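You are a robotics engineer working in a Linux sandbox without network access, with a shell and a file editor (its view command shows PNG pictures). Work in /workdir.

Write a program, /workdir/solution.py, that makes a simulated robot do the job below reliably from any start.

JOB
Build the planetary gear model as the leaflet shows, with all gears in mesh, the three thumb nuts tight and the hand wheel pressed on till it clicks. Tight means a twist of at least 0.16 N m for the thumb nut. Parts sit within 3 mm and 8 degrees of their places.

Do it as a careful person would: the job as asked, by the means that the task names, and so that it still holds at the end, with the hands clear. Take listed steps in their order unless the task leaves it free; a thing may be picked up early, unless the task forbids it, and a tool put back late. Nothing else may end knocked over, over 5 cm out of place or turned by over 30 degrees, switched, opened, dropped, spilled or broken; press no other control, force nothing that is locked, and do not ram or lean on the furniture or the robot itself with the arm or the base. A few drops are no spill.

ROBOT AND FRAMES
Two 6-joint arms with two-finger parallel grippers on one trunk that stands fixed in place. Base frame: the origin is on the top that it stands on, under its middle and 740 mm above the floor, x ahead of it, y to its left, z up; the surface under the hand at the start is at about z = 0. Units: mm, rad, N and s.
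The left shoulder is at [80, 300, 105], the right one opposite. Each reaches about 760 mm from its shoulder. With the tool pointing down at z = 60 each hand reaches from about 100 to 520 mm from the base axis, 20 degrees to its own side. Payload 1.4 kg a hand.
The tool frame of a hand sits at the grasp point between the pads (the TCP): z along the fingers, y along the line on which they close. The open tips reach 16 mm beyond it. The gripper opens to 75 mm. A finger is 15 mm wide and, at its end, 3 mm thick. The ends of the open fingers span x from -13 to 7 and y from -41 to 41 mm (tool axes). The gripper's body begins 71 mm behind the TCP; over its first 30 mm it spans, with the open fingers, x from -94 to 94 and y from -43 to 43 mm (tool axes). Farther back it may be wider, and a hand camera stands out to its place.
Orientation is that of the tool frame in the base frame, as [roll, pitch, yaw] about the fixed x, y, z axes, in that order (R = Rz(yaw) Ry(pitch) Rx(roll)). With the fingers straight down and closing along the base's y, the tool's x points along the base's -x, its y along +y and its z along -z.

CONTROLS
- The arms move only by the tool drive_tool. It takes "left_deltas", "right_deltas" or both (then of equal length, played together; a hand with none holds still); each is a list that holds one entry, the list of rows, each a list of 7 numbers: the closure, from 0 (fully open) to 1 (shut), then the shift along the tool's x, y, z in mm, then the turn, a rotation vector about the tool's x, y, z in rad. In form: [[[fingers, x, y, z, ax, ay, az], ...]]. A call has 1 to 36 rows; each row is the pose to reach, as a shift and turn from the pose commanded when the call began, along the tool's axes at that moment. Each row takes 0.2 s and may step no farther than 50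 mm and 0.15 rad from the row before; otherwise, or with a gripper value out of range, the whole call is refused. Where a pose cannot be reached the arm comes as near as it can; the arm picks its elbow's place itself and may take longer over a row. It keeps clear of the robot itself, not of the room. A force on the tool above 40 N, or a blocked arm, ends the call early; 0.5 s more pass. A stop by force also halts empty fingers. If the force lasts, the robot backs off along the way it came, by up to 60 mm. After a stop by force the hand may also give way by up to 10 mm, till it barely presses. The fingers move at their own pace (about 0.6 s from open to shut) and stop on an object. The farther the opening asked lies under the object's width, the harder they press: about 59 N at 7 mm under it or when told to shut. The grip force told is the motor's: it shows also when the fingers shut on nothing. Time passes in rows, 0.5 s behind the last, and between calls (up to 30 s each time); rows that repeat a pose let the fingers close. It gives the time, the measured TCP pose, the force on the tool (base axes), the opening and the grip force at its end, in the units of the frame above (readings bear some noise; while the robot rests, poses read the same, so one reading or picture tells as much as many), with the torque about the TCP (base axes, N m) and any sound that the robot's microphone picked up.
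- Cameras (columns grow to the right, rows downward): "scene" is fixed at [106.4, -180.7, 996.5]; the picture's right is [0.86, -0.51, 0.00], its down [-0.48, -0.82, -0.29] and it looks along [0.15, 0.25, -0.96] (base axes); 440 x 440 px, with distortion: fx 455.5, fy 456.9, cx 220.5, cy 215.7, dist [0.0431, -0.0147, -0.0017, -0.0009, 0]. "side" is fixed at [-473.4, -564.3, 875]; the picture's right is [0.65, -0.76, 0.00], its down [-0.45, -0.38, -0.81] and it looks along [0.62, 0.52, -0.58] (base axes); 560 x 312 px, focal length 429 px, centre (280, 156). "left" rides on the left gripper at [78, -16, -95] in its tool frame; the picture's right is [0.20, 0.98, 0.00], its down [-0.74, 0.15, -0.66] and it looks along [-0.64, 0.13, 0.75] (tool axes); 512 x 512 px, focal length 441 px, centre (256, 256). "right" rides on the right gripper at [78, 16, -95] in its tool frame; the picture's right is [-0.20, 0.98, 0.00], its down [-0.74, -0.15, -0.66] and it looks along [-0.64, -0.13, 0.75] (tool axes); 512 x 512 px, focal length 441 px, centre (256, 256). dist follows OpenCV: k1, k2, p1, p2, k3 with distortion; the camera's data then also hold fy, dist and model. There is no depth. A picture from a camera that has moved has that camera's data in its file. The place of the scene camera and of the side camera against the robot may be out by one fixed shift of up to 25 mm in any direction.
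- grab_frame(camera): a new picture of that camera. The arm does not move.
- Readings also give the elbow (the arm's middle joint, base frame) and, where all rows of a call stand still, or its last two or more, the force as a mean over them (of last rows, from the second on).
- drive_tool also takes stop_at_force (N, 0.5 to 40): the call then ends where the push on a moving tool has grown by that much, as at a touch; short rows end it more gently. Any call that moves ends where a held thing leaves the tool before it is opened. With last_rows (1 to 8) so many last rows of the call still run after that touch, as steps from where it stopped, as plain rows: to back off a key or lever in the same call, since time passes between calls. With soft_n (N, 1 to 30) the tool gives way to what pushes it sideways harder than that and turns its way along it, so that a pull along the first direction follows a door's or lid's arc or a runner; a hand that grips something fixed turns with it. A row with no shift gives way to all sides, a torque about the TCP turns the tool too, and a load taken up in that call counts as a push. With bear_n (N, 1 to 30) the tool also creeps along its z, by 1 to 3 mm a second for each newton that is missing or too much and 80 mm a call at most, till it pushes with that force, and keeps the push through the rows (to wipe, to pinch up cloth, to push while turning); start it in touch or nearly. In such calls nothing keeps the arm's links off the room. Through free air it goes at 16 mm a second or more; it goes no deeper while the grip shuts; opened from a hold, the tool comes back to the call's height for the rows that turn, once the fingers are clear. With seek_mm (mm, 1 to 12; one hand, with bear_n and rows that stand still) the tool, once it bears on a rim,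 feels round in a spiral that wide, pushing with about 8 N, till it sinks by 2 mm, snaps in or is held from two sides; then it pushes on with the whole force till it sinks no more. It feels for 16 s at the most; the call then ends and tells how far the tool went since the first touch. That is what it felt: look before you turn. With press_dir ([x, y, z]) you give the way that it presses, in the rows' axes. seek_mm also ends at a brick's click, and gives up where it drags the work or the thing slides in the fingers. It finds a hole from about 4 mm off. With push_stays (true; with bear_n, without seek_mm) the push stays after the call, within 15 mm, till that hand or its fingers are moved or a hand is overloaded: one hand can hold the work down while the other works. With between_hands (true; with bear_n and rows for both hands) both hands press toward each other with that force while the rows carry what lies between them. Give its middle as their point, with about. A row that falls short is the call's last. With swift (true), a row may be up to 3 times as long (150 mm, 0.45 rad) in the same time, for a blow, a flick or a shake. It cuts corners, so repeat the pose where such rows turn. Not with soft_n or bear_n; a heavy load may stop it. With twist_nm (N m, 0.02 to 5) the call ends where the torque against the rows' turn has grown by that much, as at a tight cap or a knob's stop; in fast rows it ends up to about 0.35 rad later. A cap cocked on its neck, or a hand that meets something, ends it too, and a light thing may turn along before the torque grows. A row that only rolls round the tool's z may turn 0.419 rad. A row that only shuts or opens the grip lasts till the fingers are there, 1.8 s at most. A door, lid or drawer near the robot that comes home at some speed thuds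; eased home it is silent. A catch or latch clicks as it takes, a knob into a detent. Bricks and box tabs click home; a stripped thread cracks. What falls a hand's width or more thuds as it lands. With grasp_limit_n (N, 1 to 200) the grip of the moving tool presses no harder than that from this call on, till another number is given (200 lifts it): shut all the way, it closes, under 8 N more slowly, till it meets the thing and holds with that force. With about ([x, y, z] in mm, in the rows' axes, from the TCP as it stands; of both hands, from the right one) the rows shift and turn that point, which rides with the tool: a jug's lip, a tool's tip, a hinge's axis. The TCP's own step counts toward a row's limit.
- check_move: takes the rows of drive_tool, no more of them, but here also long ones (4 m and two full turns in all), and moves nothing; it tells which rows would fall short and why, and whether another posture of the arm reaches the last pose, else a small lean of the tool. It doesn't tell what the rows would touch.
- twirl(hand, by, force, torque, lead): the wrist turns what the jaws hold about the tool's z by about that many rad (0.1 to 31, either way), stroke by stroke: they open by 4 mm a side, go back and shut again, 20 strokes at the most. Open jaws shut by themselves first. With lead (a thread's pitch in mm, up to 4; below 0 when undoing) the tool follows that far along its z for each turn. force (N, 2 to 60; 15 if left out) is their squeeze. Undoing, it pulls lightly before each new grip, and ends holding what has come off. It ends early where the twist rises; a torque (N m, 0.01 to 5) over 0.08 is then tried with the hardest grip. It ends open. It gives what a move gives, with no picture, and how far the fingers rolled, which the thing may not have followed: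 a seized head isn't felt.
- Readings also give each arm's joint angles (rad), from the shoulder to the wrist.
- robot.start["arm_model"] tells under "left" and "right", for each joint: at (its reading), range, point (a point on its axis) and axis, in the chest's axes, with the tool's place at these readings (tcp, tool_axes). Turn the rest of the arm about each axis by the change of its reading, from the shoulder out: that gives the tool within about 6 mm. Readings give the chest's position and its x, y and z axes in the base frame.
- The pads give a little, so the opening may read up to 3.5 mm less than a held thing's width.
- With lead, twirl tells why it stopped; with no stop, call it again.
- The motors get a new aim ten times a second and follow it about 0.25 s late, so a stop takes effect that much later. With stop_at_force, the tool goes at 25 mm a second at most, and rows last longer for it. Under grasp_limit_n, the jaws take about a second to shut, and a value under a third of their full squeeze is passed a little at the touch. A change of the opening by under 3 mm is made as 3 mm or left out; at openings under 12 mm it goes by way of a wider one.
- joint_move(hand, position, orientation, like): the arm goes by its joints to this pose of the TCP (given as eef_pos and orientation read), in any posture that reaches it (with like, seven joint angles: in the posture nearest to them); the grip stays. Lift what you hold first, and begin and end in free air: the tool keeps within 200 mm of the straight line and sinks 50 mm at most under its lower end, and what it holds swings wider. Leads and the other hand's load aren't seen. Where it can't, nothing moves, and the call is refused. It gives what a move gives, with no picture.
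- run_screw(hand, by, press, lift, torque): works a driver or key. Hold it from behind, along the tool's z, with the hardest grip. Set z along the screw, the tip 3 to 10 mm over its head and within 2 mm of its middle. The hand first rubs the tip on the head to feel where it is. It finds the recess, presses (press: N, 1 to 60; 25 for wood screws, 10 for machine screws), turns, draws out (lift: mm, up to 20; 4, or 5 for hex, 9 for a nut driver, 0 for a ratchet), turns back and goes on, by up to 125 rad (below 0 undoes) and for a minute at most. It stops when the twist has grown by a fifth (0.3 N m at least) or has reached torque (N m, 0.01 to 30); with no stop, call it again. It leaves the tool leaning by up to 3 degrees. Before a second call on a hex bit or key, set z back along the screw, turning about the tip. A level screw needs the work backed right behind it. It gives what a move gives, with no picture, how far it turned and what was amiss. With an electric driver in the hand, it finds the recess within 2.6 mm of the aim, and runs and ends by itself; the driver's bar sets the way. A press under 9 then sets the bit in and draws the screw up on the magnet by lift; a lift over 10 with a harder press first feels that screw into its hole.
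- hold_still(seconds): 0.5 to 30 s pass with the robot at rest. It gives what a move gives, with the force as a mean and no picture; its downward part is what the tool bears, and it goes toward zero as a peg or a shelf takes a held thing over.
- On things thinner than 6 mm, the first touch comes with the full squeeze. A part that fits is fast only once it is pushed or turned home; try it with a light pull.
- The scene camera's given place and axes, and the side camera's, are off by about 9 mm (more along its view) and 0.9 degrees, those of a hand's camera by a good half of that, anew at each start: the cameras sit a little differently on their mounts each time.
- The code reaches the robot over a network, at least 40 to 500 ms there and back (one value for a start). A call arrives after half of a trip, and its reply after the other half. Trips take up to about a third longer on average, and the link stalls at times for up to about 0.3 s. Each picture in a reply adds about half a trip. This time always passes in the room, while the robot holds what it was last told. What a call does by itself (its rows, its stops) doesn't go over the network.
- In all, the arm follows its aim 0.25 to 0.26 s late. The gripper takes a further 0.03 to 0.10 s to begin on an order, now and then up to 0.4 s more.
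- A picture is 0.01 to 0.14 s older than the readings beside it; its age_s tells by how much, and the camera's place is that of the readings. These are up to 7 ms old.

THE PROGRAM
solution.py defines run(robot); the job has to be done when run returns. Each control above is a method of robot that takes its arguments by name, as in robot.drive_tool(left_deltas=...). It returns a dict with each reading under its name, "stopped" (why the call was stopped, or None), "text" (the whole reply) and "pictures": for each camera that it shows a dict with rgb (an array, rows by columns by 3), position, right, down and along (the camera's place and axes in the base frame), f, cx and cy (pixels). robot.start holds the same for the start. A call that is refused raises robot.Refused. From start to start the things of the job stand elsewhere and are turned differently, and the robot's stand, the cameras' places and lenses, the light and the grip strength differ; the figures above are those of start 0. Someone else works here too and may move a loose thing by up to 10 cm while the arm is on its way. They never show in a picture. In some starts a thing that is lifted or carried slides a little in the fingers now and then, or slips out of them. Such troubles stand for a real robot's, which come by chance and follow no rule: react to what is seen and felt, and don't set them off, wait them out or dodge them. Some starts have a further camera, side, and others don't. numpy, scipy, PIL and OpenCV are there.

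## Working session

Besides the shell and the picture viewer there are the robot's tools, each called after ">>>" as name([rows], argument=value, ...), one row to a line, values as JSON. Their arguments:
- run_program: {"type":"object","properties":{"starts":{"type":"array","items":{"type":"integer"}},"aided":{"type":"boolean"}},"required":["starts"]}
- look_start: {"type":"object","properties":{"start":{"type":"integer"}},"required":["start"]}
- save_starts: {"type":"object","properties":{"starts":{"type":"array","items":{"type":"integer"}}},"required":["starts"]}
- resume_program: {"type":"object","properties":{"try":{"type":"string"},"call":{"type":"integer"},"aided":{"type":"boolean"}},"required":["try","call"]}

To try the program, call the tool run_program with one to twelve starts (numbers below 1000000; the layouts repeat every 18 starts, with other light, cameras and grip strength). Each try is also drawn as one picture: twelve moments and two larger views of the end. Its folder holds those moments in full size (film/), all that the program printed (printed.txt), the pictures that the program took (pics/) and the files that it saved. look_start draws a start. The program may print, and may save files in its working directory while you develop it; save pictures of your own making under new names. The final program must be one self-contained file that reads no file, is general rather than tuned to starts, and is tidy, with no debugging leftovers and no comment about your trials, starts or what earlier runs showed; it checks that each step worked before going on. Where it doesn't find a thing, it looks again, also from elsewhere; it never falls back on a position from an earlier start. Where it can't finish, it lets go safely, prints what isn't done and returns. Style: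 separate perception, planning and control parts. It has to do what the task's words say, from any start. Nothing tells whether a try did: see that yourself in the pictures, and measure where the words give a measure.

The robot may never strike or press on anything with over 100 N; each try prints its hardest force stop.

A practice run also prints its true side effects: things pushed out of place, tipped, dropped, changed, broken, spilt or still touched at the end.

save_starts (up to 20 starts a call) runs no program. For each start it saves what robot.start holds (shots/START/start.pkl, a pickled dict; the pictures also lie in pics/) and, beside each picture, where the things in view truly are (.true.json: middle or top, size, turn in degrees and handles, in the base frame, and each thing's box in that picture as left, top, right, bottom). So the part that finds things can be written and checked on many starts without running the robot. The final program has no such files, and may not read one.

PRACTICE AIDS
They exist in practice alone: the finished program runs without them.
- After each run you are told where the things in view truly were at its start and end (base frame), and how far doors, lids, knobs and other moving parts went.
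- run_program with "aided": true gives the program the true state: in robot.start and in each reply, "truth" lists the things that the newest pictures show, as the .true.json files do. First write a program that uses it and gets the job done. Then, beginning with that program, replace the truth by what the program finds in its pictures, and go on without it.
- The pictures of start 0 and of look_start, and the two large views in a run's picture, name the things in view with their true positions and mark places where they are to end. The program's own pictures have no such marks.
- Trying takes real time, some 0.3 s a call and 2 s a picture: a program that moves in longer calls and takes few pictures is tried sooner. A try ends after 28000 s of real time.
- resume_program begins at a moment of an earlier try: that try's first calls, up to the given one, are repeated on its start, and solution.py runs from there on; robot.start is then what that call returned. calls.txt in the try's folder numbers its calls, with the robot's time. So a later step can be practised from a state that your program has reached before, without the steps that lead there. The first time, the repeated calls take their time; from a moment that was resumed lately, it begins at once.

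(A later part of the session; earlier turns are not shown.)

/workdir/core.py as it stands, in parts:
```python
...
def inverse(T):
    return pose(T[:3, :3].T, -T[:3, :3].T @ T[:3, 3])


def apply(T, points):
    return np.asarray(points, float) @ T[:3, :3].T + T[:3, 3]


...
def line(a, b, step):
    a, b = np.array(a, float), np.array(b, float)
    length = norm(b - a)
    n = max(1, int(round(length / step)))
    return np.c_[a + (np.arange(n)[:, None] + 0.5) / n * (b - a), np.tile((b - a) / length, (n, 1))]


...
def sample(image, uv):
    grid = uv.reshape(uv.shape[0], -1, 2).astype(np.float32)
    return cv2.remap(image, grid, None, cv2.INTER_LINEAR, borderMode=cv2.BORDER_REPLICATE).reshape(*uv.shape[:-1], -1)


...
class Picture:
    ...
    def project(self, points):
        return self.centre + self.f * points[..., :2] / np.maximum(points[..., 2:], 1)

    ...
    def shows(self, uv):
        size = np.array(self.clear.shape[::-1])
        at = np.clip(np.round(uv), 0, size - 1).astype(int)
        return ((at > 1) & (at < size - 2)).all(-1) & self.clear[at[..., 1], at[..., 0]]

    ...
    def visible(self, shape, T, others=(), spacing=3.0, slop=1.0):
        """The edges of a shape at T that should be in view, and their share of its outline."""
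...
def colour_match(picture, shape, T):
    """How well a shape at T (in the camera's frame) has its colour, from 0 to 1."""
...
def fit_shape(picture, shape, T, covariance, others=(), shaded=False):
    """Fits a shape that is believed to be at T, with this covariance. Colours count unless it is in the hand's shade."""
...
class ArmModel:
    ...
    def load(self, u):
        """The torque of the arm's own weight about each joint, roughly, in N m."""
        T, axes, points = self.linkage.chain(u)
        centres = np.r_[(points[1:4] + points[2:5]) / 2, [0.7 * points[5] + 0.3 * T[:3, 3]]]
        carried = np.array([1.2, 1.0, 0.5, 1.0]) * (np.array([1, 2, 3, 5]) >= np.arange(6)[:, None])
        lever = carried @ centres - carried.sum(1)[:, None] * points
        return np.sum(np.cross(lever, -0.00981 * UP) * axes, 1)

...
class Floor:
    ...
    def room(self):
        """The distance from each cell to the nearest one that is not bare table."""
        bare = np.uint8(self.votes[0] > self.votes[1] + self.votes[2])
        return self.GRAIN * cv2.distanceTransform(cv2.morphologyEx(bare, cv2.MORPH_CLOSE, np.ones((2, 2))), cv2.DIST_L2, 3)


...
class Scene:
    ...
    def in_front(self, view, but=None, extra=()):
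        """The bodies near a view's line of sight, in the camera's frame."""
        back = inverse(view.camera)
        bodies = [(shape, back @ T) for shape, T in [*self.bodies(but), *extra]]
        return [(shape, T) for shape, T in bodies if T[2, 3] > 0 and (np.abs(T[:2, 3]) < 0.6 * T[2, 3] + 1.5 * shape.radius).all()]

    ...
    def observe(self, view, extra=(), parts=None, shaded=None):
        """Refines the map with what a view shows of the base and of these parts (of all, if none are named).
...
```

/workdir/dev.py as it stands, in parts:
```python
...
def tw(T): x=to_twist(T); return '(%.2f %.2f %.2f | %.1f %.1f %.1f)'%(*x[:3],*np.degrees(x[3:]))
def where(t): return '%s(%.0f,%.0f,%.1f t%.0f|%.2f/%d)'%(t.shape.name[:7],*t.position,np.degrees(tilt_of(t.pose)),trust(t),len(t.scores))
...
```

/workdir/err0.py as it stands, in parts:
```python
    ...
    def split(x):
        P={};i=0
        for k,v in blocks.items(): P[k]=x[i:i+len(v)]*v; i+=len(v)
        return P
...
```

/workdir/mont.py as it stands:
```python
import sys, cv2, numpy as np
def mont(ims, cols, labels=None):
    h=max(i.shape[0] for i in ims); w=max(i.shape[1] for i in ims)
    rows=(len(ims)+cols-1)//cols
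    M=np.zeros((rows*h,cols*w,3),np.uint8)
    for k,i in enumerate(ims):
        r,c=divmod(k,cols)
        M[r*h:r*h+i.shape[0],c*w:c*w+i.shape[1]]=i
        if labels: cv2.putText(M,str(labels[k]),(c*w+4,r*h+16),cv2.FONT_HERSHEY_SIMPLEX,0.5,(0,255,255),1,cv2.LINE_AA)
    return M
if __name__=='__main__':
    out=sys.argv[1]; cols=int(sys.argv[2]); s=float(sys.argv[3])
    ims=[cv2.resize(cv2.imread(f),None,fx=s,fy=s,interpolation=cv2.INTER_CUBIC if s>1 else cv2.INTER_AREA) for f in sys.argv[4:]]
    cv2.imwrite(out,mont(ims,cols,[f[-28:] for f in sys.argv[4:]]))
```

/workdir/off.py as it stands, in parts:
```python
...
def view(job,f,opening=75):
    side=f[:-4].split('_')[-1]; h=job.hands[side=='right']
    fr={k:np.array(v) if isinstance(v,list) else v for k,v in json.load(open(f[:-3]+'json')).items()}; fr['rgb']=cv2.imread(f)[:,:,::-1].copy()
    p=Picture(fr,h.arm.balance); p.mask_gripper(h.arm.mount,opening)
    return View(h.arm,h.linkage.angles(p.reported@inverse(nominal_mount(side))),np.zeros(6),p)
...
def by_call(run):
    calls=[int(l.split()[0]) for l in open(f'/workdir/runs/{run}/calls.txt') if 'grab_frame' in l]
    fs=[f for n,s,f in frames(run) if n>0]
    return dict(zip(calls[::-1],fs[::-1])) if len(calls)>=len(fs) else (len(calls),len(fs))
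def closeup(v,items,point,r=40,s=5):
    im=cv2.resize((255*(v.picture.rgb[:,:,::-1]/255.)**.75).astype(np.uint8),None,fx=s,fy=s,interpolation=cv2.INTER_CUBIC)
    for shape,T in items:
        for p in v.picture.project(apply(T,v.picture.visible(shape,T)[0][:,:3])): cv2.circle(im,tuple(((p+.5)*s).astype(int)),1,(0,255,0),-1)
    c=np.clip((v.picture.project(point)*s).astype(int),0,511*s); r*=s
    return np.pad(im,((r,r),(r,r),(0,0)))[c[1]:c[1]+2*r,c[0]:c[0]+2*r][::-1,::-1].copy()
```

```bash
cd /workdir && awk -F'[][]' '$2>=1272 && $2<=1305' runs/050_start154/log.txt | cut -c1-220; ls runs/050_start154/state* | tail -22 | tr '\n' ' '; echo; awk -F'[][]' '$2>=516' runs/050_start161/log.txt | grep -v '\] look' | cut -c1-200 | grep -v "grip\|move" | head -120; ls runs/050_start161/state* | tr '\n' ' '
```

```text
[1272] !! drive_tool stopped in row 7 (right hand): the held thing left the tool; the commanded pose is now the measured one []
[1272] TROUBLE ('the thumb nut has slipped from the fingers', array([337.72,  78.62, 120.76])) <- build advance bring mount travel follow note
[1272] ##### recover thumb nut on post 3 [337.72  78.62 120.76] t=2530 cpu=238 real=5700 mem=447
[1275]   grip 75.0  F[-0.3  0.3  0.9] T[ 0.    0.01 -0.02] w74.8
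[1276]   grip 75.0  F[-0.4 -0.1  0.1] T[0.   0.01 0.03] w75.0
[1279] look left jit (0.24 -0.20 -0.06 | -0.0 -0.0 0.0) BASE 0.55 
[1279]  ONPIN thumb nut None 0.23 seen 0.72
[1281] look left jit (-0.39 0.17 0.09 | -0.0 -0.1 -0.1) BASE 0.55 
[1281]  ONPIN thumb nut None 0.20 seen 1.00
[1283] look left jit (0.01 -0.05 0.04 | -0.0 -0.0 0.0) BASE 0.61 
[1283]  ONPIN thumb nut None 0.09 seen 1.00
[1283] search (array([337.72,  78.62, 120.76]),) ['thumb nut']
[1285] look left jit (0.45 0.50 -0.12 | -0.0 0.0 -0.0) BASE 0.48 
[1287] look left jit (0.17 0.26 0.47 | -0.1 -0.1 0.0) BASE 0.59 
[1287] confirm thumb n(510,221,14.3 t88|0.12/1)
[1289] look left jit (0.22 0.17 0.25 | -0.0 0.1 -0.0) BASE -1.00 thum:0.63
[1291] look left jit (0.04 -0.54 0.15 | 0.1 0.0 0.1) BASE -1.00 thum:0.63
[1293] look left jit (0.05 0.08 0.12 | -0.0 0.0 -0.0) BASE -1.00 thum:0.61
[1293]   -> thumb n(513,222,11.6 t89|0.49/4)
[1293] ##### recovered hand wh(426,-186,5.9 t0|8.75/42) thumb n(513,222,11.6 t89|0.49/4)
[1293] ===== thumb nut on post 3  t=2569 cpu=242 real=5736 mem=447
[1293] TROUBLE ('no thumb nut is within reach', array([513.45, 222.22,  11.58])) <- build advance bring choose
[1293] ##### recover thumb nut on post 3 [513.45 222.22  11.58] t=2569 cpu=242 real=5736 mem=447
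[1295] search (array([513.45, 222.22,  11.58]),) ['thumb nut']
[1297] look left jit (0.00 0.00 0.00 | 0.0 0.0 0.0) BASE -1.00 
[1297] confirm thumb n(512,222,13.0 t90|0.11/1)
[1299] look left jit (-0.03 0.09 0.00 | -0.0 0.0 -0.0) BASE -1.00 thum:0.62
[1301] look left jit (-0.21 -0.55 -0.08 | 0.1 -0.0 0.1) BASE -1.00 thum:0.62
[1303] look left jit (-0.09 0.29 -0.01 | -0.0 -0.0 -0.0) BASE -1.00 thum:0.62
[1303]   -> thumb n(513,223,11.9 t90|0.47/4)
[1303] ##### recovered hand wh(426,-186,5.9 t0|8.75/42) thumb n(513,223,11.9 t90|0.47/4)
[1303] ===== thumb nut on post 3  t=2585 cpu=243 real=5751 mem=447
[1303] TROUBLE ('no thumb nut is within reach', array([513.14, 222.54,  11.87])) <- build advance bring choose
[1303] ##### recover thumb nut on post 3 [513.14 222.54  11.87] t=2585 cpu=244 real=5752 mem=447
[1305] search (array([513.14, 222.54,  11.87]),) ['thumb nut']
runs/050_start154/state_284.gz runs/050_start154/state_307.gz runs/050_start154/state_328.gz runs/050_start154/state_353.gz runs/050_start154/state_380.gz runs/050_start154/state_406.gz runs/050_start154/state_427.gz runs/050_start154/state_450.gz runs/050_start154/state_502.gz runs/050_start154/state_528.gz runs/050_start154/state_554.gz runs/050_start154/state_560.gz runs/050_start154/state_582.gz runs/050_start154/state_625.gz runs/050_start154/state_752.gz runs/050_start154/state_763.gz runs/050_start154/state_897.gz runs/050_start154/state_962.gz runs/050_start154/state_965.gz runs/050_start154/state_976.gz runs/050_start154/state_985.gz runs/050_start154/state_996.gz 
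[516] !! drive_tool stopped in row 6 (right hand): the held thing left the tool; the commanded pose is now the measured one []
[516] TEXT drive_tool ['heard: thud'] ['stopped', 'text', 'time', "right joints allow a turn about the tool's z of", 'heard', 'stopped in row 6 (right hand)', 'pictures']
[516] TROUBLE ('the sleeve has slipped from the fingers', array([ 357.2 , -119.05,  118.43])) <- build advance bring mount travel follow note
[516] ##### recover sleeve on post 2 [ 357.2  -119.05  118.43] t=767 cpu=91 real=1444 mem=328
[522]  ONPIN sleeve None 0.10 seen 0.56
[524]  ONPIN sleeve None 0.10 seen 0.52
[526]  ONPIN sleeve None 0.12 seen 0.49
[526] search (array([ 357.2 , -119.05,  118.43]),) ['sleeve']
[528] confirm sleeve(339,-210,3.0 t25|0.05/1)
[534]   ->
[536] confirm sleeve(361,-143,9.6 t77|0.01/1)
[542]   ->
[548] confirm sleeve(344,-164,11.1 t70|0.02/1) sleeve(341,-271,-3.0 t26|0.01/1) sleeve(337,-205,7.0 t25|0.03/1)
[566]   ->
[570] confirm sleeve(342,-162,10.0 t88|0.05/1)
[576]   ->
[578] confirm sleeve(338,-332,-0.1 t28|0.04/1)
[584]   ->
[586] confirm sleeve(342,-204,0.7 t47|0.02/1)
[592]   ->
[595] confirm sleeve(312,-1,52.7 t37|0.08/1)
[602]   ->
[619] confirm sleeve(312,335,9.7 t65|0.13/1)
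[625]   ->
[627] confirm sleeve(519,-505,10.6 t95|0.21/1) sleeve(582,-550,-0.1 t83|0.15/1)
[639]   ->
[648] confirm sleeve(316,337,9.9 t80|0.11/1) sleeve(226,314,3.6 t78|0.32/1) sleeve(313,371,22.6 t90|0.05/1)
[666]   ->
[672] confirm sleeve(309,357,13.8 t90|0.05/1)
[678]   ->
[680] confirm sleeve(315,340,14.5 t92|0.14/1) sleeve(245,519,13.1 t51|0.10/1)
[692]   ->
[694] confirm sleeve(320,443,6.8 t75|0.07/1) sleeve(230,525,8.6 t57|0.09/1) sleeve(275,525,7.8 t57|0.02/1) sleeve(301,622,4.4 t42|0.06/1)
[718]   ->
[720] ##### recovered bridge(417,104,19.8 t0|8.10/34) hand wh(413,-389,5.8 t0|5.02/18) sleeve(391,-327,6.1 t0|6.76/31) thumb n(452,-208,5.8 t0|6.80/36) thumb n(451,-268,5.8 t0|6.38/36) thumb n(426,-44
[720] ===== sleeve on post 2  t=1069 cpu=143 real=1816 mem=328
[720] take right sleeve(391,-327,6.1 t0|6.76/31) cost 2.6  tilt 0.00
[733]  held 0.48 seen 0.49 (0.06 -0.11 0.56 | 0.1 -0.0 -0.0) part in base (-18.31 33.55 65.64 | 0.0 -0.3 15.2)
[739]  held 0.36 seen 0.49 (0.15 -0.15 0.51 | -0.0 -0.2 -0.0) part in base (-18.36 28.84 52.28 | -0.3 0.1 14.9)
[742]  held 0.46 seen 0.49 (0.06 -0.19 0.65 | 0.0 -0.2 -0.0) part in base (-17.67 30.94 54.19 | -0.1 -0.0 14.9)
[743]   press 7 6.3s F[1.6 1.4 9. ] T[-0.03  0.    0.01] w11.9 (-17.57 31.36 14.46 | 0.2 -0.2 14.9)
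[746]  ONPIN sleeve z 14.79 (seat 15) 0.68 seen 0.42
[746]  mounted sun gear 0.74 seen 0.91 (0.03 -0.10 0.03 | 0.0 0.1 0.3) z 8.03 yaw -0.5
[746]  mounted planet gear 0.83 seen 0.24 (-0.07 0.13 0.00 | -0.1 0.0 0.0) z 8.00 yaw -13.0
[746]  mounted planet gear 0.74 seen 0.63 (0.20 -0.11 -0.02 | 0.0 -0.0 -0.2) z 7.98 yaw 14.4
[746]  mounted planet gear 0.74 seen 0.78 (0.10 0.10 -0.06 | 0.0 -0.1 -0.2) z 7.94 yaw -12.9
[746] ===== sleeve on post 2 placed z 14.79 t=1106 cpu=144 real=1909 mem=328
[746] ===== sleeve on post 3  t=1106 cpu=145 real=1909 mem=328
[746] TROUBLE ('no sleeve is to be seen',) <- build advance bring choose
[746] ##### recover sleeve on post 3 None t=1106 cpu=145 real=1909 mem=328
[751]  ONPIN sleeve None 0.26 seen 0.53
[753]  ONPIN sleeve None 0.14 seen 0.53
[755]  ONPIN sleeve None 0.12 seen 0.51
[755] search (None,) ['sleeve']
[764] confirm sleeve(309,359,24.9 t84|0.17/1) sleeve(319,441,11.8 t107|0.01/1)
[776]   ->
[778] confirm sleeve(160,575,5.8 t69|0.01/1) sleeve(202,671,8.8 t64|0.15/1) sleeve(183,657,6.0 t64|0.10/1)
[796]   ->
[809] confirm sleeve(338,-165,11.9 t62|0.05/1)
[815]   ->
[822] confirm sleeve(315,342,8.5 t43|0.01/1)
[828]   -> sleeve(318,336,5.4 t64|0.07/4)
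[830] confirm sleeve(300,355,21.4 t90|0.02/1)
[836]   ->
[838] confirm sleeve(299,621,5.8 t43|0.06/1)
[844]   ->
[858] confirm sleeve(374,336,11.2 t90|0.23/1)
[864]   ->
[866] confirm sleeve(316,338,9.0 t82|0.09/1)
[872]   ->
[872] COMB sleeve
[899] search (None, (0.8, -0.8)) ['sleeve']
[904] confirm sleeve(299,546,6.2 t81|0.08/1) sleeve(405,345,7.2 t90|0.05/1)
[916]   ->
[931] confirm sleeve(334,-327,8.5 t47|0.03/1) sleeve(335,-266,6.3 t53|0.00/1)
[943]   ->
[945] confirm sleeve(340,-326,5.0 t35|0.00/1) sleeve(329,-212,14.9 t41|0.02/1)
[957]   ->
[966] confirm sleeve(242,550,4.8 t75|0.05/1)
[972]   ->
[974] confirm sleeve(261,675,14.9 t89|0.04/1) sleeve(300,466,13.0 t76|0.02/1)
[986]   ->
[991] confirm sleeve(331,-335,10.8 t4|0.02/1) sleeve(437,-278,9.3 t51|0.00/1)
[1003]   -> thumb n(451,-268,5.8 t0|9.22/52)
[1005] confirm sleeve(333,-213,8.3 t29|0.02/1) sleeve(439,-274,5.8 t60|0.11/1)
[1017]   -> thumb n(451,-268,5.8 t0|10.23/58)
[1024] confirm sleeve(341,337,11.3 t90|0.20/1) sleeve(319,339,-0.4 t45|0.11/1)
[1036]   ->
[1038] confirm sleeve(345,340,12.9 t90|0.06/1)
[1044]   ->
[1049] confirm sleeve(315,453,12.6 t90|0.08/1) sleeve(312,512,14.7 t85|0.12/1)
[1061]   ->
[1071] confirm sleeve(110,528,4.7 t61|0.12/1) sleeve(166,585,10.0 t49|0.00/1) sleeve(179,633,8.6 t44|0.08/1)
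[1089]   ->
[1098] confirm sleeve(325,-102,44.1 t87|0.07/1)
[1104]   ->
[1107] confirm sleeve(383,3,13.5 t90|0.07/1)
[1113]   ->
[1115] confirm sleeve(393,105,6.0 t60|0.09/1)
[1121]   ->
[1123] confirm sleeve(310,374,12.6 t79|0.01/1)
[1129]   ->
[1131] confirm sleeve(315,380,12.5 t90|0.04/1) sleeve(178,534,10.2 t71|0.02/1) sleeve(177,547,12.4 t71|0.07/1) sleeve(181,572,2.9 t70|0.03/1) sleeve(181,609,4.1 t71|0.07/1) sleeve(245,548,2.0 t104|0.0
[1179]   ->
[1184] confirm sleeve(511,-512,11.5 t98|0.06/1)
[1190]   ->
[1194] confirm sleeve(413,-162,2.2 t60|0.26/1)
[1200]   ->
[1203] confirm sleeve(356,-36,45.8 t53|0.02/1)
[1210]   ->
[1215] confirm sleeve(328,491,0.9 t100|0.03/1)
[1221]   ->
[1221] ##### recovered bridge(416,104,19.7 t0|14.24/58) hand wh(414,-389,5.8 t0|9.83/35) thumb n(452,-208,5.8 t0|12.23/65) thumb n(451,-268,5.8 t0|10.75/61) thumb n(427,-442,0.7 t6|8.75/41)
[1221] ===== sleeve on post 3  t=1870 cpu=260 real=2748 mem=474
[1221] TROUBLE ('no sleeve is to be seen',) <- build advance bring choose
[1221] ##### recover sleeve on post 3 None t=1870 cpu=260 real=2748 mem=474
[1226]  ONPIN sleeve None 0.22 seen 0.54
[1228]  ONPIN sleeve None 0.19 seen 0.55
[1230]  ONPIN sleeve None 0.15 seen 0.50
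[1230] search (None,) ['sleeve']
runs/050_start161/state_1221.gz runs/050_start161/state_132.gz runs/050_start161/state_151.gz runs/050_start161/state_173.gz runs/050_start161/state_1743.gz runs/050_start161/state_191.gz runs/050_start161/state_213.gz runs/050_start161/state_2365.gz runs/050_start161/state_238.gz runs/050_start161/state_266.gz runs/050_start161/state_2798.gz runs/050_start161/state_296.gz runs/050_start161/state_2972.gz runs/050_start161/state_3119.gz runs/050_start161/state_3137.gz runs/050_start161/state_321.gz runs/050_start161/state_353.gz runs/050_start161/state_3716.gz runs/050_start161/state_3719.gz runs/050_start161/state_387.gz runs/050_start161/state_420.gz runs/050_start161/state_430.gz runs/050_start161/state_445.gz runs/050_start161/state_483.gz runs/050_start161/state_486.gz runs/050_start161/state_505.gz runs/050_start161/state_516.gz runs/050_start161/state_720.gz runs/050_start161/state_746.gz 
```

```bash
cd /workdir && cat o25.py; awk -F'[][]' '$2>=2972 && $2<=3137' runs/050_start161/log.txt | grep -v '\] look' | cut -c1-200 | grep -v "grip\|move" | tail -30; grep -n "COMB" runs/050_start161/log.txt | head; awk -F'[][]' '$2>=256 && $2<=263' runs/050_start160/log.txt | cut -c1-200;  awk -F'[][]' '$2>=274 && $2<=330' runs/050_start160/log.txt | grep -v '\] look' | cut -c1-200
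```

```text
from off import *
from mont import mont
ims=[];labs=[]
for run,cs in (('045_start133',(239,296,471)),('045_start126',(1118,1120,1134))):
  P=by_call(run)
  for c in cs:
    im=cv2.imread(P[c])[::-1,::-1]; ims.append(im); labs.append(c)
cv2.imwrite('view/a.png',mont(ims,3,labs))
[3006] confirm sleeve(305,358,13.2 t90|0.04/1)
[3012]   ->
[3016] confirm sleeve(301,356,19.9 t90|0.02/1)
[3022]   ->
[3024] confirm sleeve(598,329,8.7 t90|0.05/1) sleeve(314,337,10.0 t80|0.07/1) sleeve(315,380,9.9 t68|0.00/1)
[3038]   ->
[3044] confirm sleeve(227,527,5.8 t57|0.10/1) sleeve(271,526,6.8 t57|0.06/1) sleeve(296,622,6.1 t42|0.07/1)
[3062]   ->
[3064] confirm sleeve(307,360,23.4 t84|0.18/1) sleeve(317,442,8.4 t104|0.02/1) sleeve(243,517,17.1 t51|0.11/1)
[3082]   ->
[3086] confirm sleeve(181,625,8.1 t63|0.08/1)
[3092]   ->
[3101] confirm sleeve(298,-145,47.4 t58|0.04/1)
[3107]   ->
[3113] confirm sleeve(337,-164,11.5 t63|0.06/1)
[3119]   -> sleeve(347,-152,6.4 t89|0.35/4)
[3119] ##### recovered bridge(416,104,19.7 t0|43.32/178) hand wh(414,-389,5.8 t1|26.06/91) sleeve(347,-152,6.4 t89|0.35/4) thumb n(452,-208,5.8 t0|30.32/165) thumb n(451,-268,5.8 t0|25.39/145) thumb n
[3119] ===== sleeve on post 3  t=4950 cpu=753 real=6027 mem=478
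[3119] TROUBLE ('no sleeve is within reach', array([ 347.19, -151.62,    6.41])) <- build advance bring choose
[3119] ##### recover sleeve on post 3 [ 347.19 -151.62    6.41] t=4950 cpu=754 real=6027 mem=478
[3123]  ONPIN sleeve None 0.22 seen 0.54
[3125]  ONPIN sleeve None 0.12 seen 0.54
[3127]  ONPIN sleeve None 0.14 seen 0.51
[3127] search (array([ 347.19, -151.62,    6.41]),) ['sleeve']
[3131] confirm sleeve(360,-149,10.0 t88|0.14/1)
[3137]   -> sleeve(347,-152,6.6 t89|0.40/3)
[3137] ##### recovered bridge(416,104,19.7 t0|43.76/180) hand wh(414,-389,5.8 t1|26.06/91) sleeve(347,-152,6.6 t89|0.40/3) thumb n(452,-208,5.8 t0|30.81/168) thumb n(451,-268,5.8 t0|25.93/148) thumb n
[3137] ===== sleeve on post 3  t=4977 cpu=759 real=6053 mem=478
[3137] TROUBLE ('no sleeve is within reach', array([ 347.16, -151.82,    6.62])) <- build advance bring choose
[3137] ##### recover sleeve on post 3 [ 347.16 -151.82    6.62] t=4977 cpu=759 real=6053 mem=478
784:[872] COMB sleeve
1098:[1387] COMB sleeve
1447:[1963] COMB sleeve
1776:[2515] COMB sleeve
2295:[3321] COMB sleeve
[256]   move [0.5 0.6 2.4] F [0.  0.  0.2] (36.45 0.63 56.39 | -0.1 0.2 75.1)
[257]   move [-0.5 -0.3 -1.3] F [1.9 1.1 0.2] (35.70 -0.17 53.44 | -0.1 0.1 75.0)
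[258] look right jit (0.03 -0.09 0.33 | 0.1 0.0 -0.0) BASE 0.51 
[258]  held 0.48 seen 0.71 (0.64 -0.26 -0.42 | 0.1 1.1 -0.0) part in base (35.76 -0.43 52.55 | -0.0 -0.2 75.1)
[259]   press 7 1.6s F[0.7 1.3 7.1] T[ 0.06 -0.02 -0.02] w20.6 (35.54 -0.45 49.21 | 0.0 -0.4 75.1)
[260]   press 30 5.2s F[-0.6  2.6 30.5] T[0.05 0.04 0.  ] w21.0 (34.95 -3.91 34.97 | -0.7 -1.3 75.1)
[261]   press 3 1.6s F[-1.6 -1.5  4. ] T[-0.02 -0.01 -0.01] w21.0 (36.28 -1.83 43.38 | -0.6 -0.9 75.1)
[262]   press 30 4.5s F[-0.3  2.2 31.1] T[-0.03  0.02  0.01] w21.0 (34.69 -3.87 34.88 | -0.6 -1.3 75.2)
[263]   press 3 1.6s F[-1.9 -1.5  3.8] T[ 0.   -0.03 -0.02] w21.0 (36.18 -1.93 43.28 | -0.6 -0.9 75.1)
[274]   press 3 1.6s F[-2.5 -0.9  4.2] T[-0.01  0.01  0.  ] w21.0 (36.05 -0.98 47.78 | 19.4 -26.8 73.3)
[274] TROUBLE ('the right hand cannot reach a pose',) <- build advance bring mount move aim
[274] ##### recover bearing on post 1 None t=448 cpu=72 real=811 mem=272
[277]   move [ 0.7  1.5 -3.4] F [-0.6 -0.4 -1. ] (36.57 0.65 67.95 | 19.9 -27.0 73.1)
[279] set_down [ 180.   -177.96    9.58] 1.1179739735158025
[281]  held 0.60 seen 0.73 (0.10 0.00 0.15 | -0.4 -0.7 -0.0) part in base (-130.23 -125.84 5.45 | 0.7 -1.8 107.7)
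[282]   move [ 0.5  0.4 -0.4] F [-0.2 -1.9 -0.4] (-126.46 -126.85 -9.85 | 0.2 -0.7 107.8)
[283]   move [0.3 0.2 0.4] F [ 0.2 -0.2  0.8] (-126.60 -126.97 -16.52 | 0.4 -0.9 108.1)
[284]   grip 29.0  F[0.6 0.8 0.7] T[ 0.    0.01 -0.02] w29.0
[285]   move [ 1.6 -0.4 -1.6] F [-0.3 -0.3  0.2]
[287]   grip 75.0  F[0.5 1.2 0.3] T[ 0.    0.   -0.03] w74.9
[289] search (None,) []
[289] ##### recovered bearing(331,-210,13.9 t0|2.41/20) bearing(330,-330,14.0 t0|4.02/28) bearing(180,-178,0.0 t0|1.00/1) bridge(411,101,19.9 t0|1.56/9) hand wh(411,-393,5.3 t0|3.76/16) planet (289,28
[289] ===== bearing on post 1  t=470 cpu=74 real=843 mem=272
[289] take right bearing(330,-330,14.0 t0|4.02/28) cost 1.7  tilt 0.00
[292]   move [ 0.8 -0.4  2. ] F [-1.   0.   0.4]
[294]   grip 32.0  F[-0.6  1.   0.3] T[ 0.01 -0.03  0.01] w32.5
[295]   move [ 0.5 -0.1  1. ] F [0.2 0.3 1.1]
[296]   move [ 0.3  0.2 -0.1] F [0.6 0.  1.5]
[297]   grip 0.0  F[-0.4 -0.1  2.6] T[0. 0. 0.] w20.6
[298]   move [-0.3  0.6 -1.9] F [ 0.4  0.5 -0.9] (30.28 -270.64 27.03 | 0.1 0.0 3.1)
[300]  held 0.42 seen 0.71 (0.19 -0.49 -0.50 | 1.0 1.5 0.0) part in base (35.72 0.66 66.15 | -0.5 2.0 104.6)
[301]   move [ 1.2 -0.9 -0.4] F [-1.3 -0.7 -1.2] (37.21 -0.92 59.56 | -0.1 0.3 105.1)
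[302]   move [-0.2  0.2 -0.4] F [2.3 2.  0.4] (35.73 0.20 53.58 | 0.2 0.0 105.2)
[303]  held 0.47 seen 0.71 (0.42 -0.46 -0.59 | 0.8 1.2 0.0) part in base (35.98 -0.03 52.99 | 0.1 -0.4 105.2)
[304]   press 7 1.6s F[1.7 1.6 7. ] T[0.   0.04 0.02] w20.6 (35.93 0.25 45.71 | 0.1 -0.8 105.3)
[305]   press 30 5.2s F[-1.2  1.6 28.2] T[-0.03  0.11  0.  ] w20.6 (34.98 -2.37 -1.52 | -0.8 -0.8 105.4)
[306]   press 3 1.6s F[-1.  -0.9  4.1] T[-0.05  0.01 -0.03] w20.6 (36.78 -0.25 5.30 | -0.5 -1.0 105.3)
[307]   grip 28.6  F[-0.7  0.7  0.7] T[ 0.01 -0.02 -0.03] w28.7
[308]   move [-0.2  0.4 -0.9] F [-0.9 -1.3 -0.3]
[309]  ONPIN bearing z 9.02 (seat 8) 0.64 seen 0.84
[309] ===== bearing on post 1 placed z 9.02 t=503 cpu=76 real=905 mem=272
[309] ===== bearing on post 2  t=503 cpu=76 real=905 mem=272
[309] take right bearing(331,-211,13.9 t0|2.41/20) cost 1.6  tilt 0.00
[310]   grip 75.0  F[ 1.5 -0.6  1.3] T[-0.01  0.03  0.  ] w74.9
[313]   move [-1.5  0.2  1. ] F [ 0.4 -0.4  0.9]
[315]   grip 32.0  F[-0.7  0.4  0.7] T[-0.02  0.   -0.03] w31.5
[316]   move [-0.3 -0.3  1. ] F [-1.8 -1.1  0.7]
[317]   move [ 0.1  0.2 -0.6] F [0.  0.1 1.2]
[318]   grip 0.0  F[ 0.4 -0.2  1.4] T[-0.01  0.02  0.  ] w20.6
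[319]   move [ 1.5 -0.4 -1.7] F [ 0.4  0.1 -0.1] (26.78 -152.05 26.91 | -0.0 0.2 3.0)
[321]  held 0.40 seen 0.70 (0.43 -0.34 -0.06 | 0.1 1.4 -0.0) part in base (-20.03 32.92 68.87 | -0.2 1.0 30.6)
[322]   move [-0.9 -0.8 -1.4] F [1.  1.4 1.8] (-18.86 30.30 58.55 | -0.2 0.3 29.9)
[323]   move [-0.1 -0.8  0.1] F [0.7 1.  0.5] (-18.06 30.32 54.09 | -0.1 0.2 29.8)
[324]   move [ 0.3  0.3 -1. ] F [ 1.   0.4 -0.4] (-17.69 31.26 53.08 | 0.0 -0.1 30.0)
[325]  held 0.42 seen 0.71 (0.52 -0.34 -0.17 | 0.0 1.3 0.0) part in base (-17.19 30.85 52.39 | 0.0 -0.2 29.9)
[326]   move [0.9 0.5 1. ] F [-0.4 -0.6  0.3] (-16.84 31.63 54.49 | 0.1 -0.3 30.0)
[327]   move [-0.2 -0.1 -0.6] F [-1.4 -1.2 -0.7] (-17.85 31.17 53.58 | -0.1 0.1 30.1)
[328]  held 0.43 seen 0.71 (0.51 -0.37 -0.15 | 0.1 1.3 0.0) part in base (-17.29 30.75 54.05 | -0.1 0.0 30.0)
[329]   move [ 0.2 -0.5 -1.2] F [ 0.  -0.6  1.4] (-17.60 30.57 52.81 | -0.1 0.1 30.0)
[330]   move [ 0.6  0.2 -0.1] F [ 2.   0.7 -0.5] (-17.28 31.23 53.50 | -0.0 -0.2 30.1)
```

```bash
cd /workdir && cat > o30.py <<'E'
from off import *
from mont import mont
ims=[];labs=[]
for run,cs in (('050_start161',(528,536,538,540,542,3131,3133,3135,3137)),('050_start154',(1289,1291,1293))):
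  P=by_call(run)
  for c in cs:
    im=cv2.imread(P[c])[::-1,::-1]; ims.append((255*(im/255.)**.7).astype(np.uint8)); labs.append(c)
cv2.imwrite('view/a.png',mont(ims,4,labs))
E
python3 o30.py
```

```text
(no output)
```

View /workdir/view/a.png

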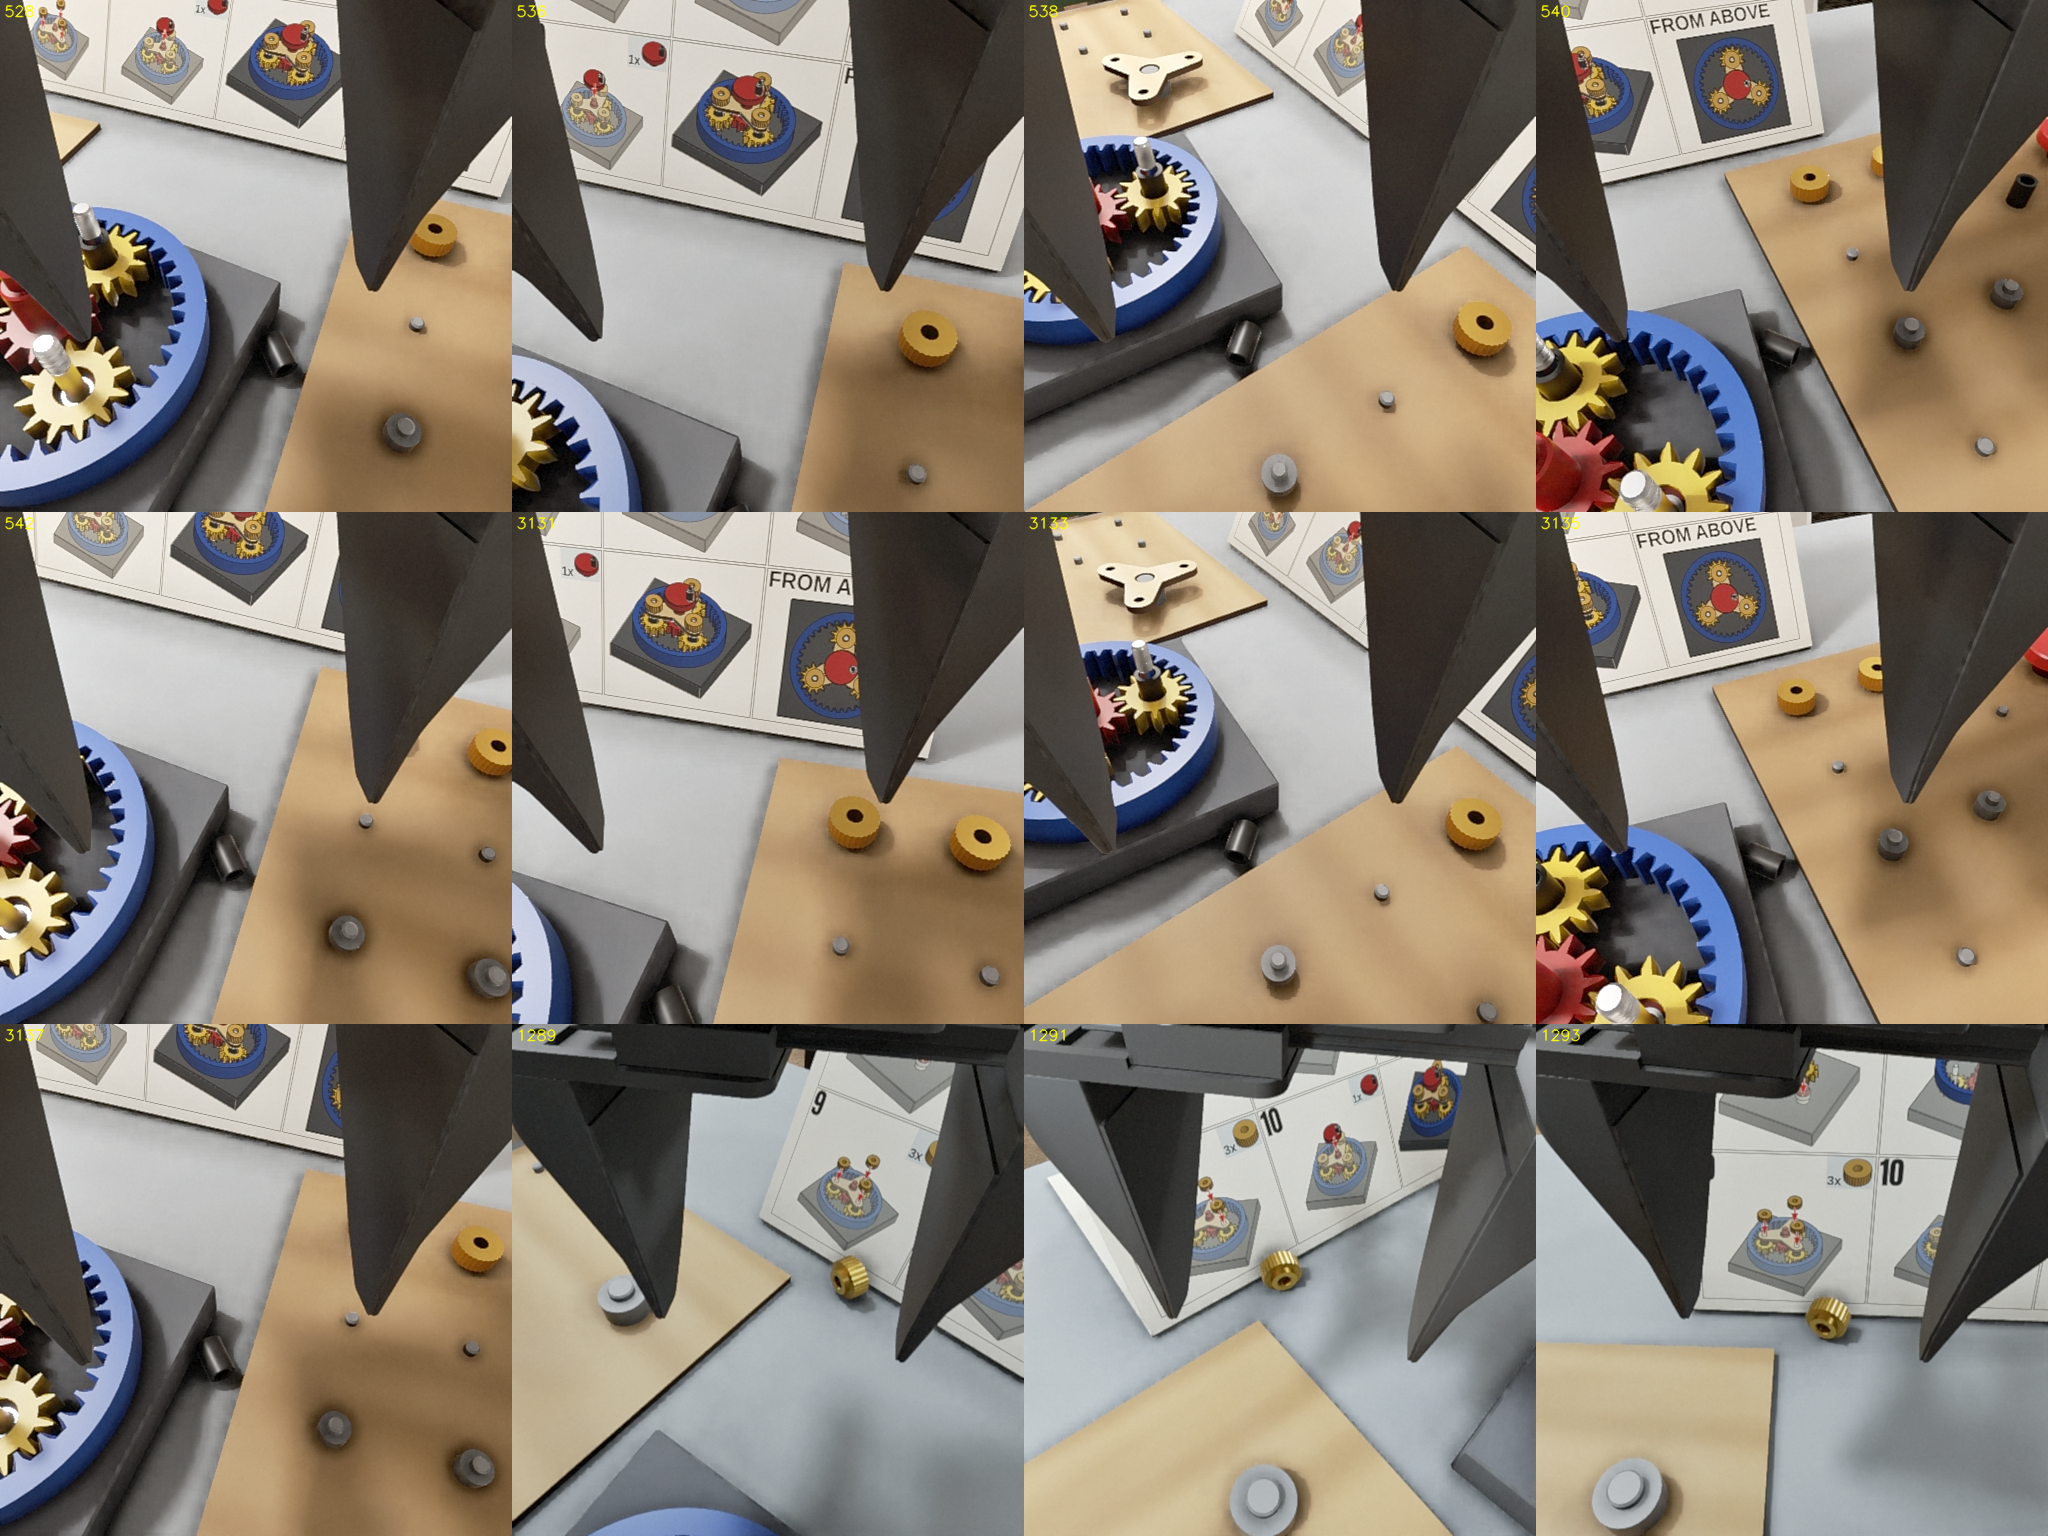

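```bash
cd /workdir && cat > o31.py <<'E'
import json,glob,numpy as np
for d in sorted(glob.glob('shots/*'),key=lambda s:int(s.split('/')[-1]) if s.split('/')[-1].isdigit() else 0)[:18]:
    T={}
    for f in glob.glob(d+'/**/*.true.json',recursive=True):
        j=json.load(open(f)); j=j if isinstance(j,list) else j.get('things',j)
        for t in j: T[t['name']]=t
    b=[t for n,t in T.items() if 'base' in n]
    L=[t for n,t in T.items() if 'leaflet' in n or 'stand' in n or 'instruction' in n]
    print(d,[{k:v for k,v in t.items() if k in('middle','turn','turned','size','top')} for t in b+L], [t['name'] for t in L])
print(list(T))
E
python3 o31.py | cut -c1-330
```

```text
shots/0 [{'size': [150.0, 150.0, 76.0]}] []
shots/1 [{'size': [150.0, 150.0, 76.0]}] []
shots/2 [{'size': [150.0, 150.0, 76.0]}] []
shots/3 [{'size': [150.0, 150.0, 76.0]}] []
shots/4 [{'size': [150.0, 150.0, 76.0]}] []
shots/5 [{'size': [150.0, 150.0, 76.0]}] []
shots/6 [{'size': [150.0, 150.0, 76.0]}] []
shots/7 [{'size': [150.0, 150.0, 76.0]}] []
shots/8 [{'size': [150.0, 150.0, 76.0]}] []
shots/9 [{'size': [150.0, 150.0, 76.0]}] []
shots/10 [{'size': [150.0, 150.0, 76.0]}] []
shots/11 [{'size': [150.0, 150.0, 76.0]}] []
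shots/12 [{'size': [150.0, 150.0, 76.0]}] []
shots/13 [{'size': [150.0, 150.0, 76.0]}] []
shots/14 [{'size': [150.0, 150.0, 76.0]}] []
shots/15 [{'size': [150.0, 150.0, 76.0]}] []
shots/16 [{'size': [150.0, 150.0, 76.0]}] []
shots/17 [{'size': [150.0, 150.0, 76.0]}] []
['slate gear base', 'gear spacer', 'planet bearing', 'planet gear', 'pillar sleeve', 'sun gear', 'ring gear']
```

```bash
cd /workdir && cat > o32.py <<'E'
from off import *
from mont import mont
run='050_start161'; P=by_call(run)
true=[t for t in load(run,3137).scene.parts if t.shape is SLEEVE][0].pose
print(tw(true),apply(true,SLEEVE.middle))
job=load(run,516); sc=job.scene
print('base',tw(sc.base.pose),'local',apply(inverse(sc.base.pose),apply(true,[0*UP,SLEEVE.middle,18*UP])))
ims=[]
for c in (522,524,526,528,530,532,534,538,540,542,544,546,548,550,552,554,572,574,576):
    v=view(job,P[c]); sc.observe(v,parts=[])
    T=inverse(v.camera)@true; oth=sc.in_front(v)
    seen=v.picture.visible(SLEEVE,T,oth)[1]
    if seen<0.1: continue
    f=fit_shape(v.picture,SLEEVE,T,np.diag([1.5,1.5,1.5,.05,.05,.05])**2,oth,shaded=True)
    print(c,'seen %.2f score %.2f colour %.2f'%(seen,f.score,colour_match(v.picture,SLEEVE,f.pose)),tw(inverse(T)@f.pose))
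    ims.append(closeup(v,[(SLEEVE,f.pose)],T[:3,3],40,4))
cv2.imwrite('view/a.png',mont(ims,5,list(range(len(ims)))))
E
python3 o32.py
```

```text
Traceback (most recent call last):
  File "/workdir/o32.py", line 4, in <module>
    true=[t for t in load(run,3137).scene.parts if t.shape is SLEEVE][0].pose
         ~~~~~~~~~~~~~~~~~~~~~~~~~~~~~~~~~~~~~~~~~~~~~~~~~~~~~~~~~~~~^^^
IndexError: list index out of range
```

```bash
cd /workdir && sed -i 's/load(run,3137)/load(run,3119)/' o32.py && ls -la runs/050_start161/state_3119.gz && python3 - <<'E'
from off import *
for n in (3119,3137,3716):
    j=load('050_start161',n); print(n,[where(t) for t in j.scene.parts if t.shape is SLEEVE])
E
python3 - <<'E'
import json,glob
import os; os.chdir('/workdir')
names=set()
for f in glob.glob('shots/*/**/*.true.json',recursive=True):
    j=json.load(open(f)); j=j if isinstance(j,list) else j.get('things',j)
    names|={t['name'] for t in j}
print(names)
E
grep -n "185\|leaflet" /workdir/o*.py /workdir/t*.py | head
```

```text
-rw-r--r-- 1 agent agent 1158074 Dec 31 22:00 runs/050_start161/state_3119.gz
3119 []
3137 []
3716 []
{'sun gear', 'pillar sleeve', 'gear bridge', 'planet bearing', 'slate gear base', 'gear spacer', 'planet gear', 'ring gear'}
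/workdir/o15.py:7:  for run,n,shape in (('039_start72',132,NUT),('039_start72',132,PLANET),('039_start84',129,PLANET),('039_start86',116,PLANET),('036_start64',185,SLEEVE)):
/workdir/o31.py:8:    L=[t for n,t in T.items() if 'leaflet' in n or 'stand' in n or 'instruction' in n]
/workdir/o5.py:4:steps={s.shape:s for s in leaflet()}
/workdir/tri.py:28:c=cam(L[-10],'left'); print('leaflet',onz(rayof(*c,3*m,182*m),0),onz(rayof(*c,368*m,152*m),0))
/workdir/tri.py:29:c=cam(L[-9],'left'); r0=rayof(*c,(950-738)*m,181*m); print('leaflet left corner',onz(r0,0)); r=rayof(*c,(975-738)*m,15*m); print([onz(r,z) for z in (60,100,130,160)])
/workdir/tri.py:32:c=cam(Rr[k-9],'right'); print('leaflet r',onz(rayof(*c,(940-738)*m,(905-738)*m),0)); r=rayof(*c,(980-738)*m,10*m); print([onz(r,z) for z in (60,100,130,160)])
```

```bash
cd /workdir && cat > o33.py <<'E'
from off import *
from mont import mont
import re
ims=[];labs=[]
for run in sorted(glob.glob('runs/050_start*'))+sorted(glob.glob('runs/045_start*')):
    run=run[5:]
    n=min(int(f.split('_')[-1][:-3]) for f in glob.glob(f'runs/{run}/state_*.gz'))
    job=load(run,n); P=by_call(run); b=job.scene.room.middle
    X,Y=np.meshgrid(np.arange(300,120,-1.),np.arange(330,-330,-1.),indexing='ij')
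    pts=np.dstack([X+b[0],Y+b[1],0*X]); acc=np.zeros((*X.shape,3)); best=np.zeros(X.shape)
    for c in [c for c in P if c<=n and c>10]:
        v=view(job,P[c]); q=apply(inverse(v.camera),pts); uv=v.picture.project(q)
        w=v.picture.shows(uv)*(q[...,2]>20)/norm(q,axis=2)
        m=w>best; best[m]=w[m]; acc[m]=sample(np.float32(v.picture.rgb),uv)[m]
    im=np.uint8(acc[...,::-1]).copy()
    for x in (185,200,220,240): cv2.line(im,(0,300-x),(660,300-x),(0,0,255) if x==185 else (0,200,0),1)
    ims.append(im); labs.append('%s L%d %s'%(run[9:],int(run[9:])%18,b.round()))
cv2.imwrite('view/a.png',mont(ims,3,labs))
E
time python3 o33.py
```

```text
real	0m23.819s
user	0m20.247s
sys	0m0.687s
```

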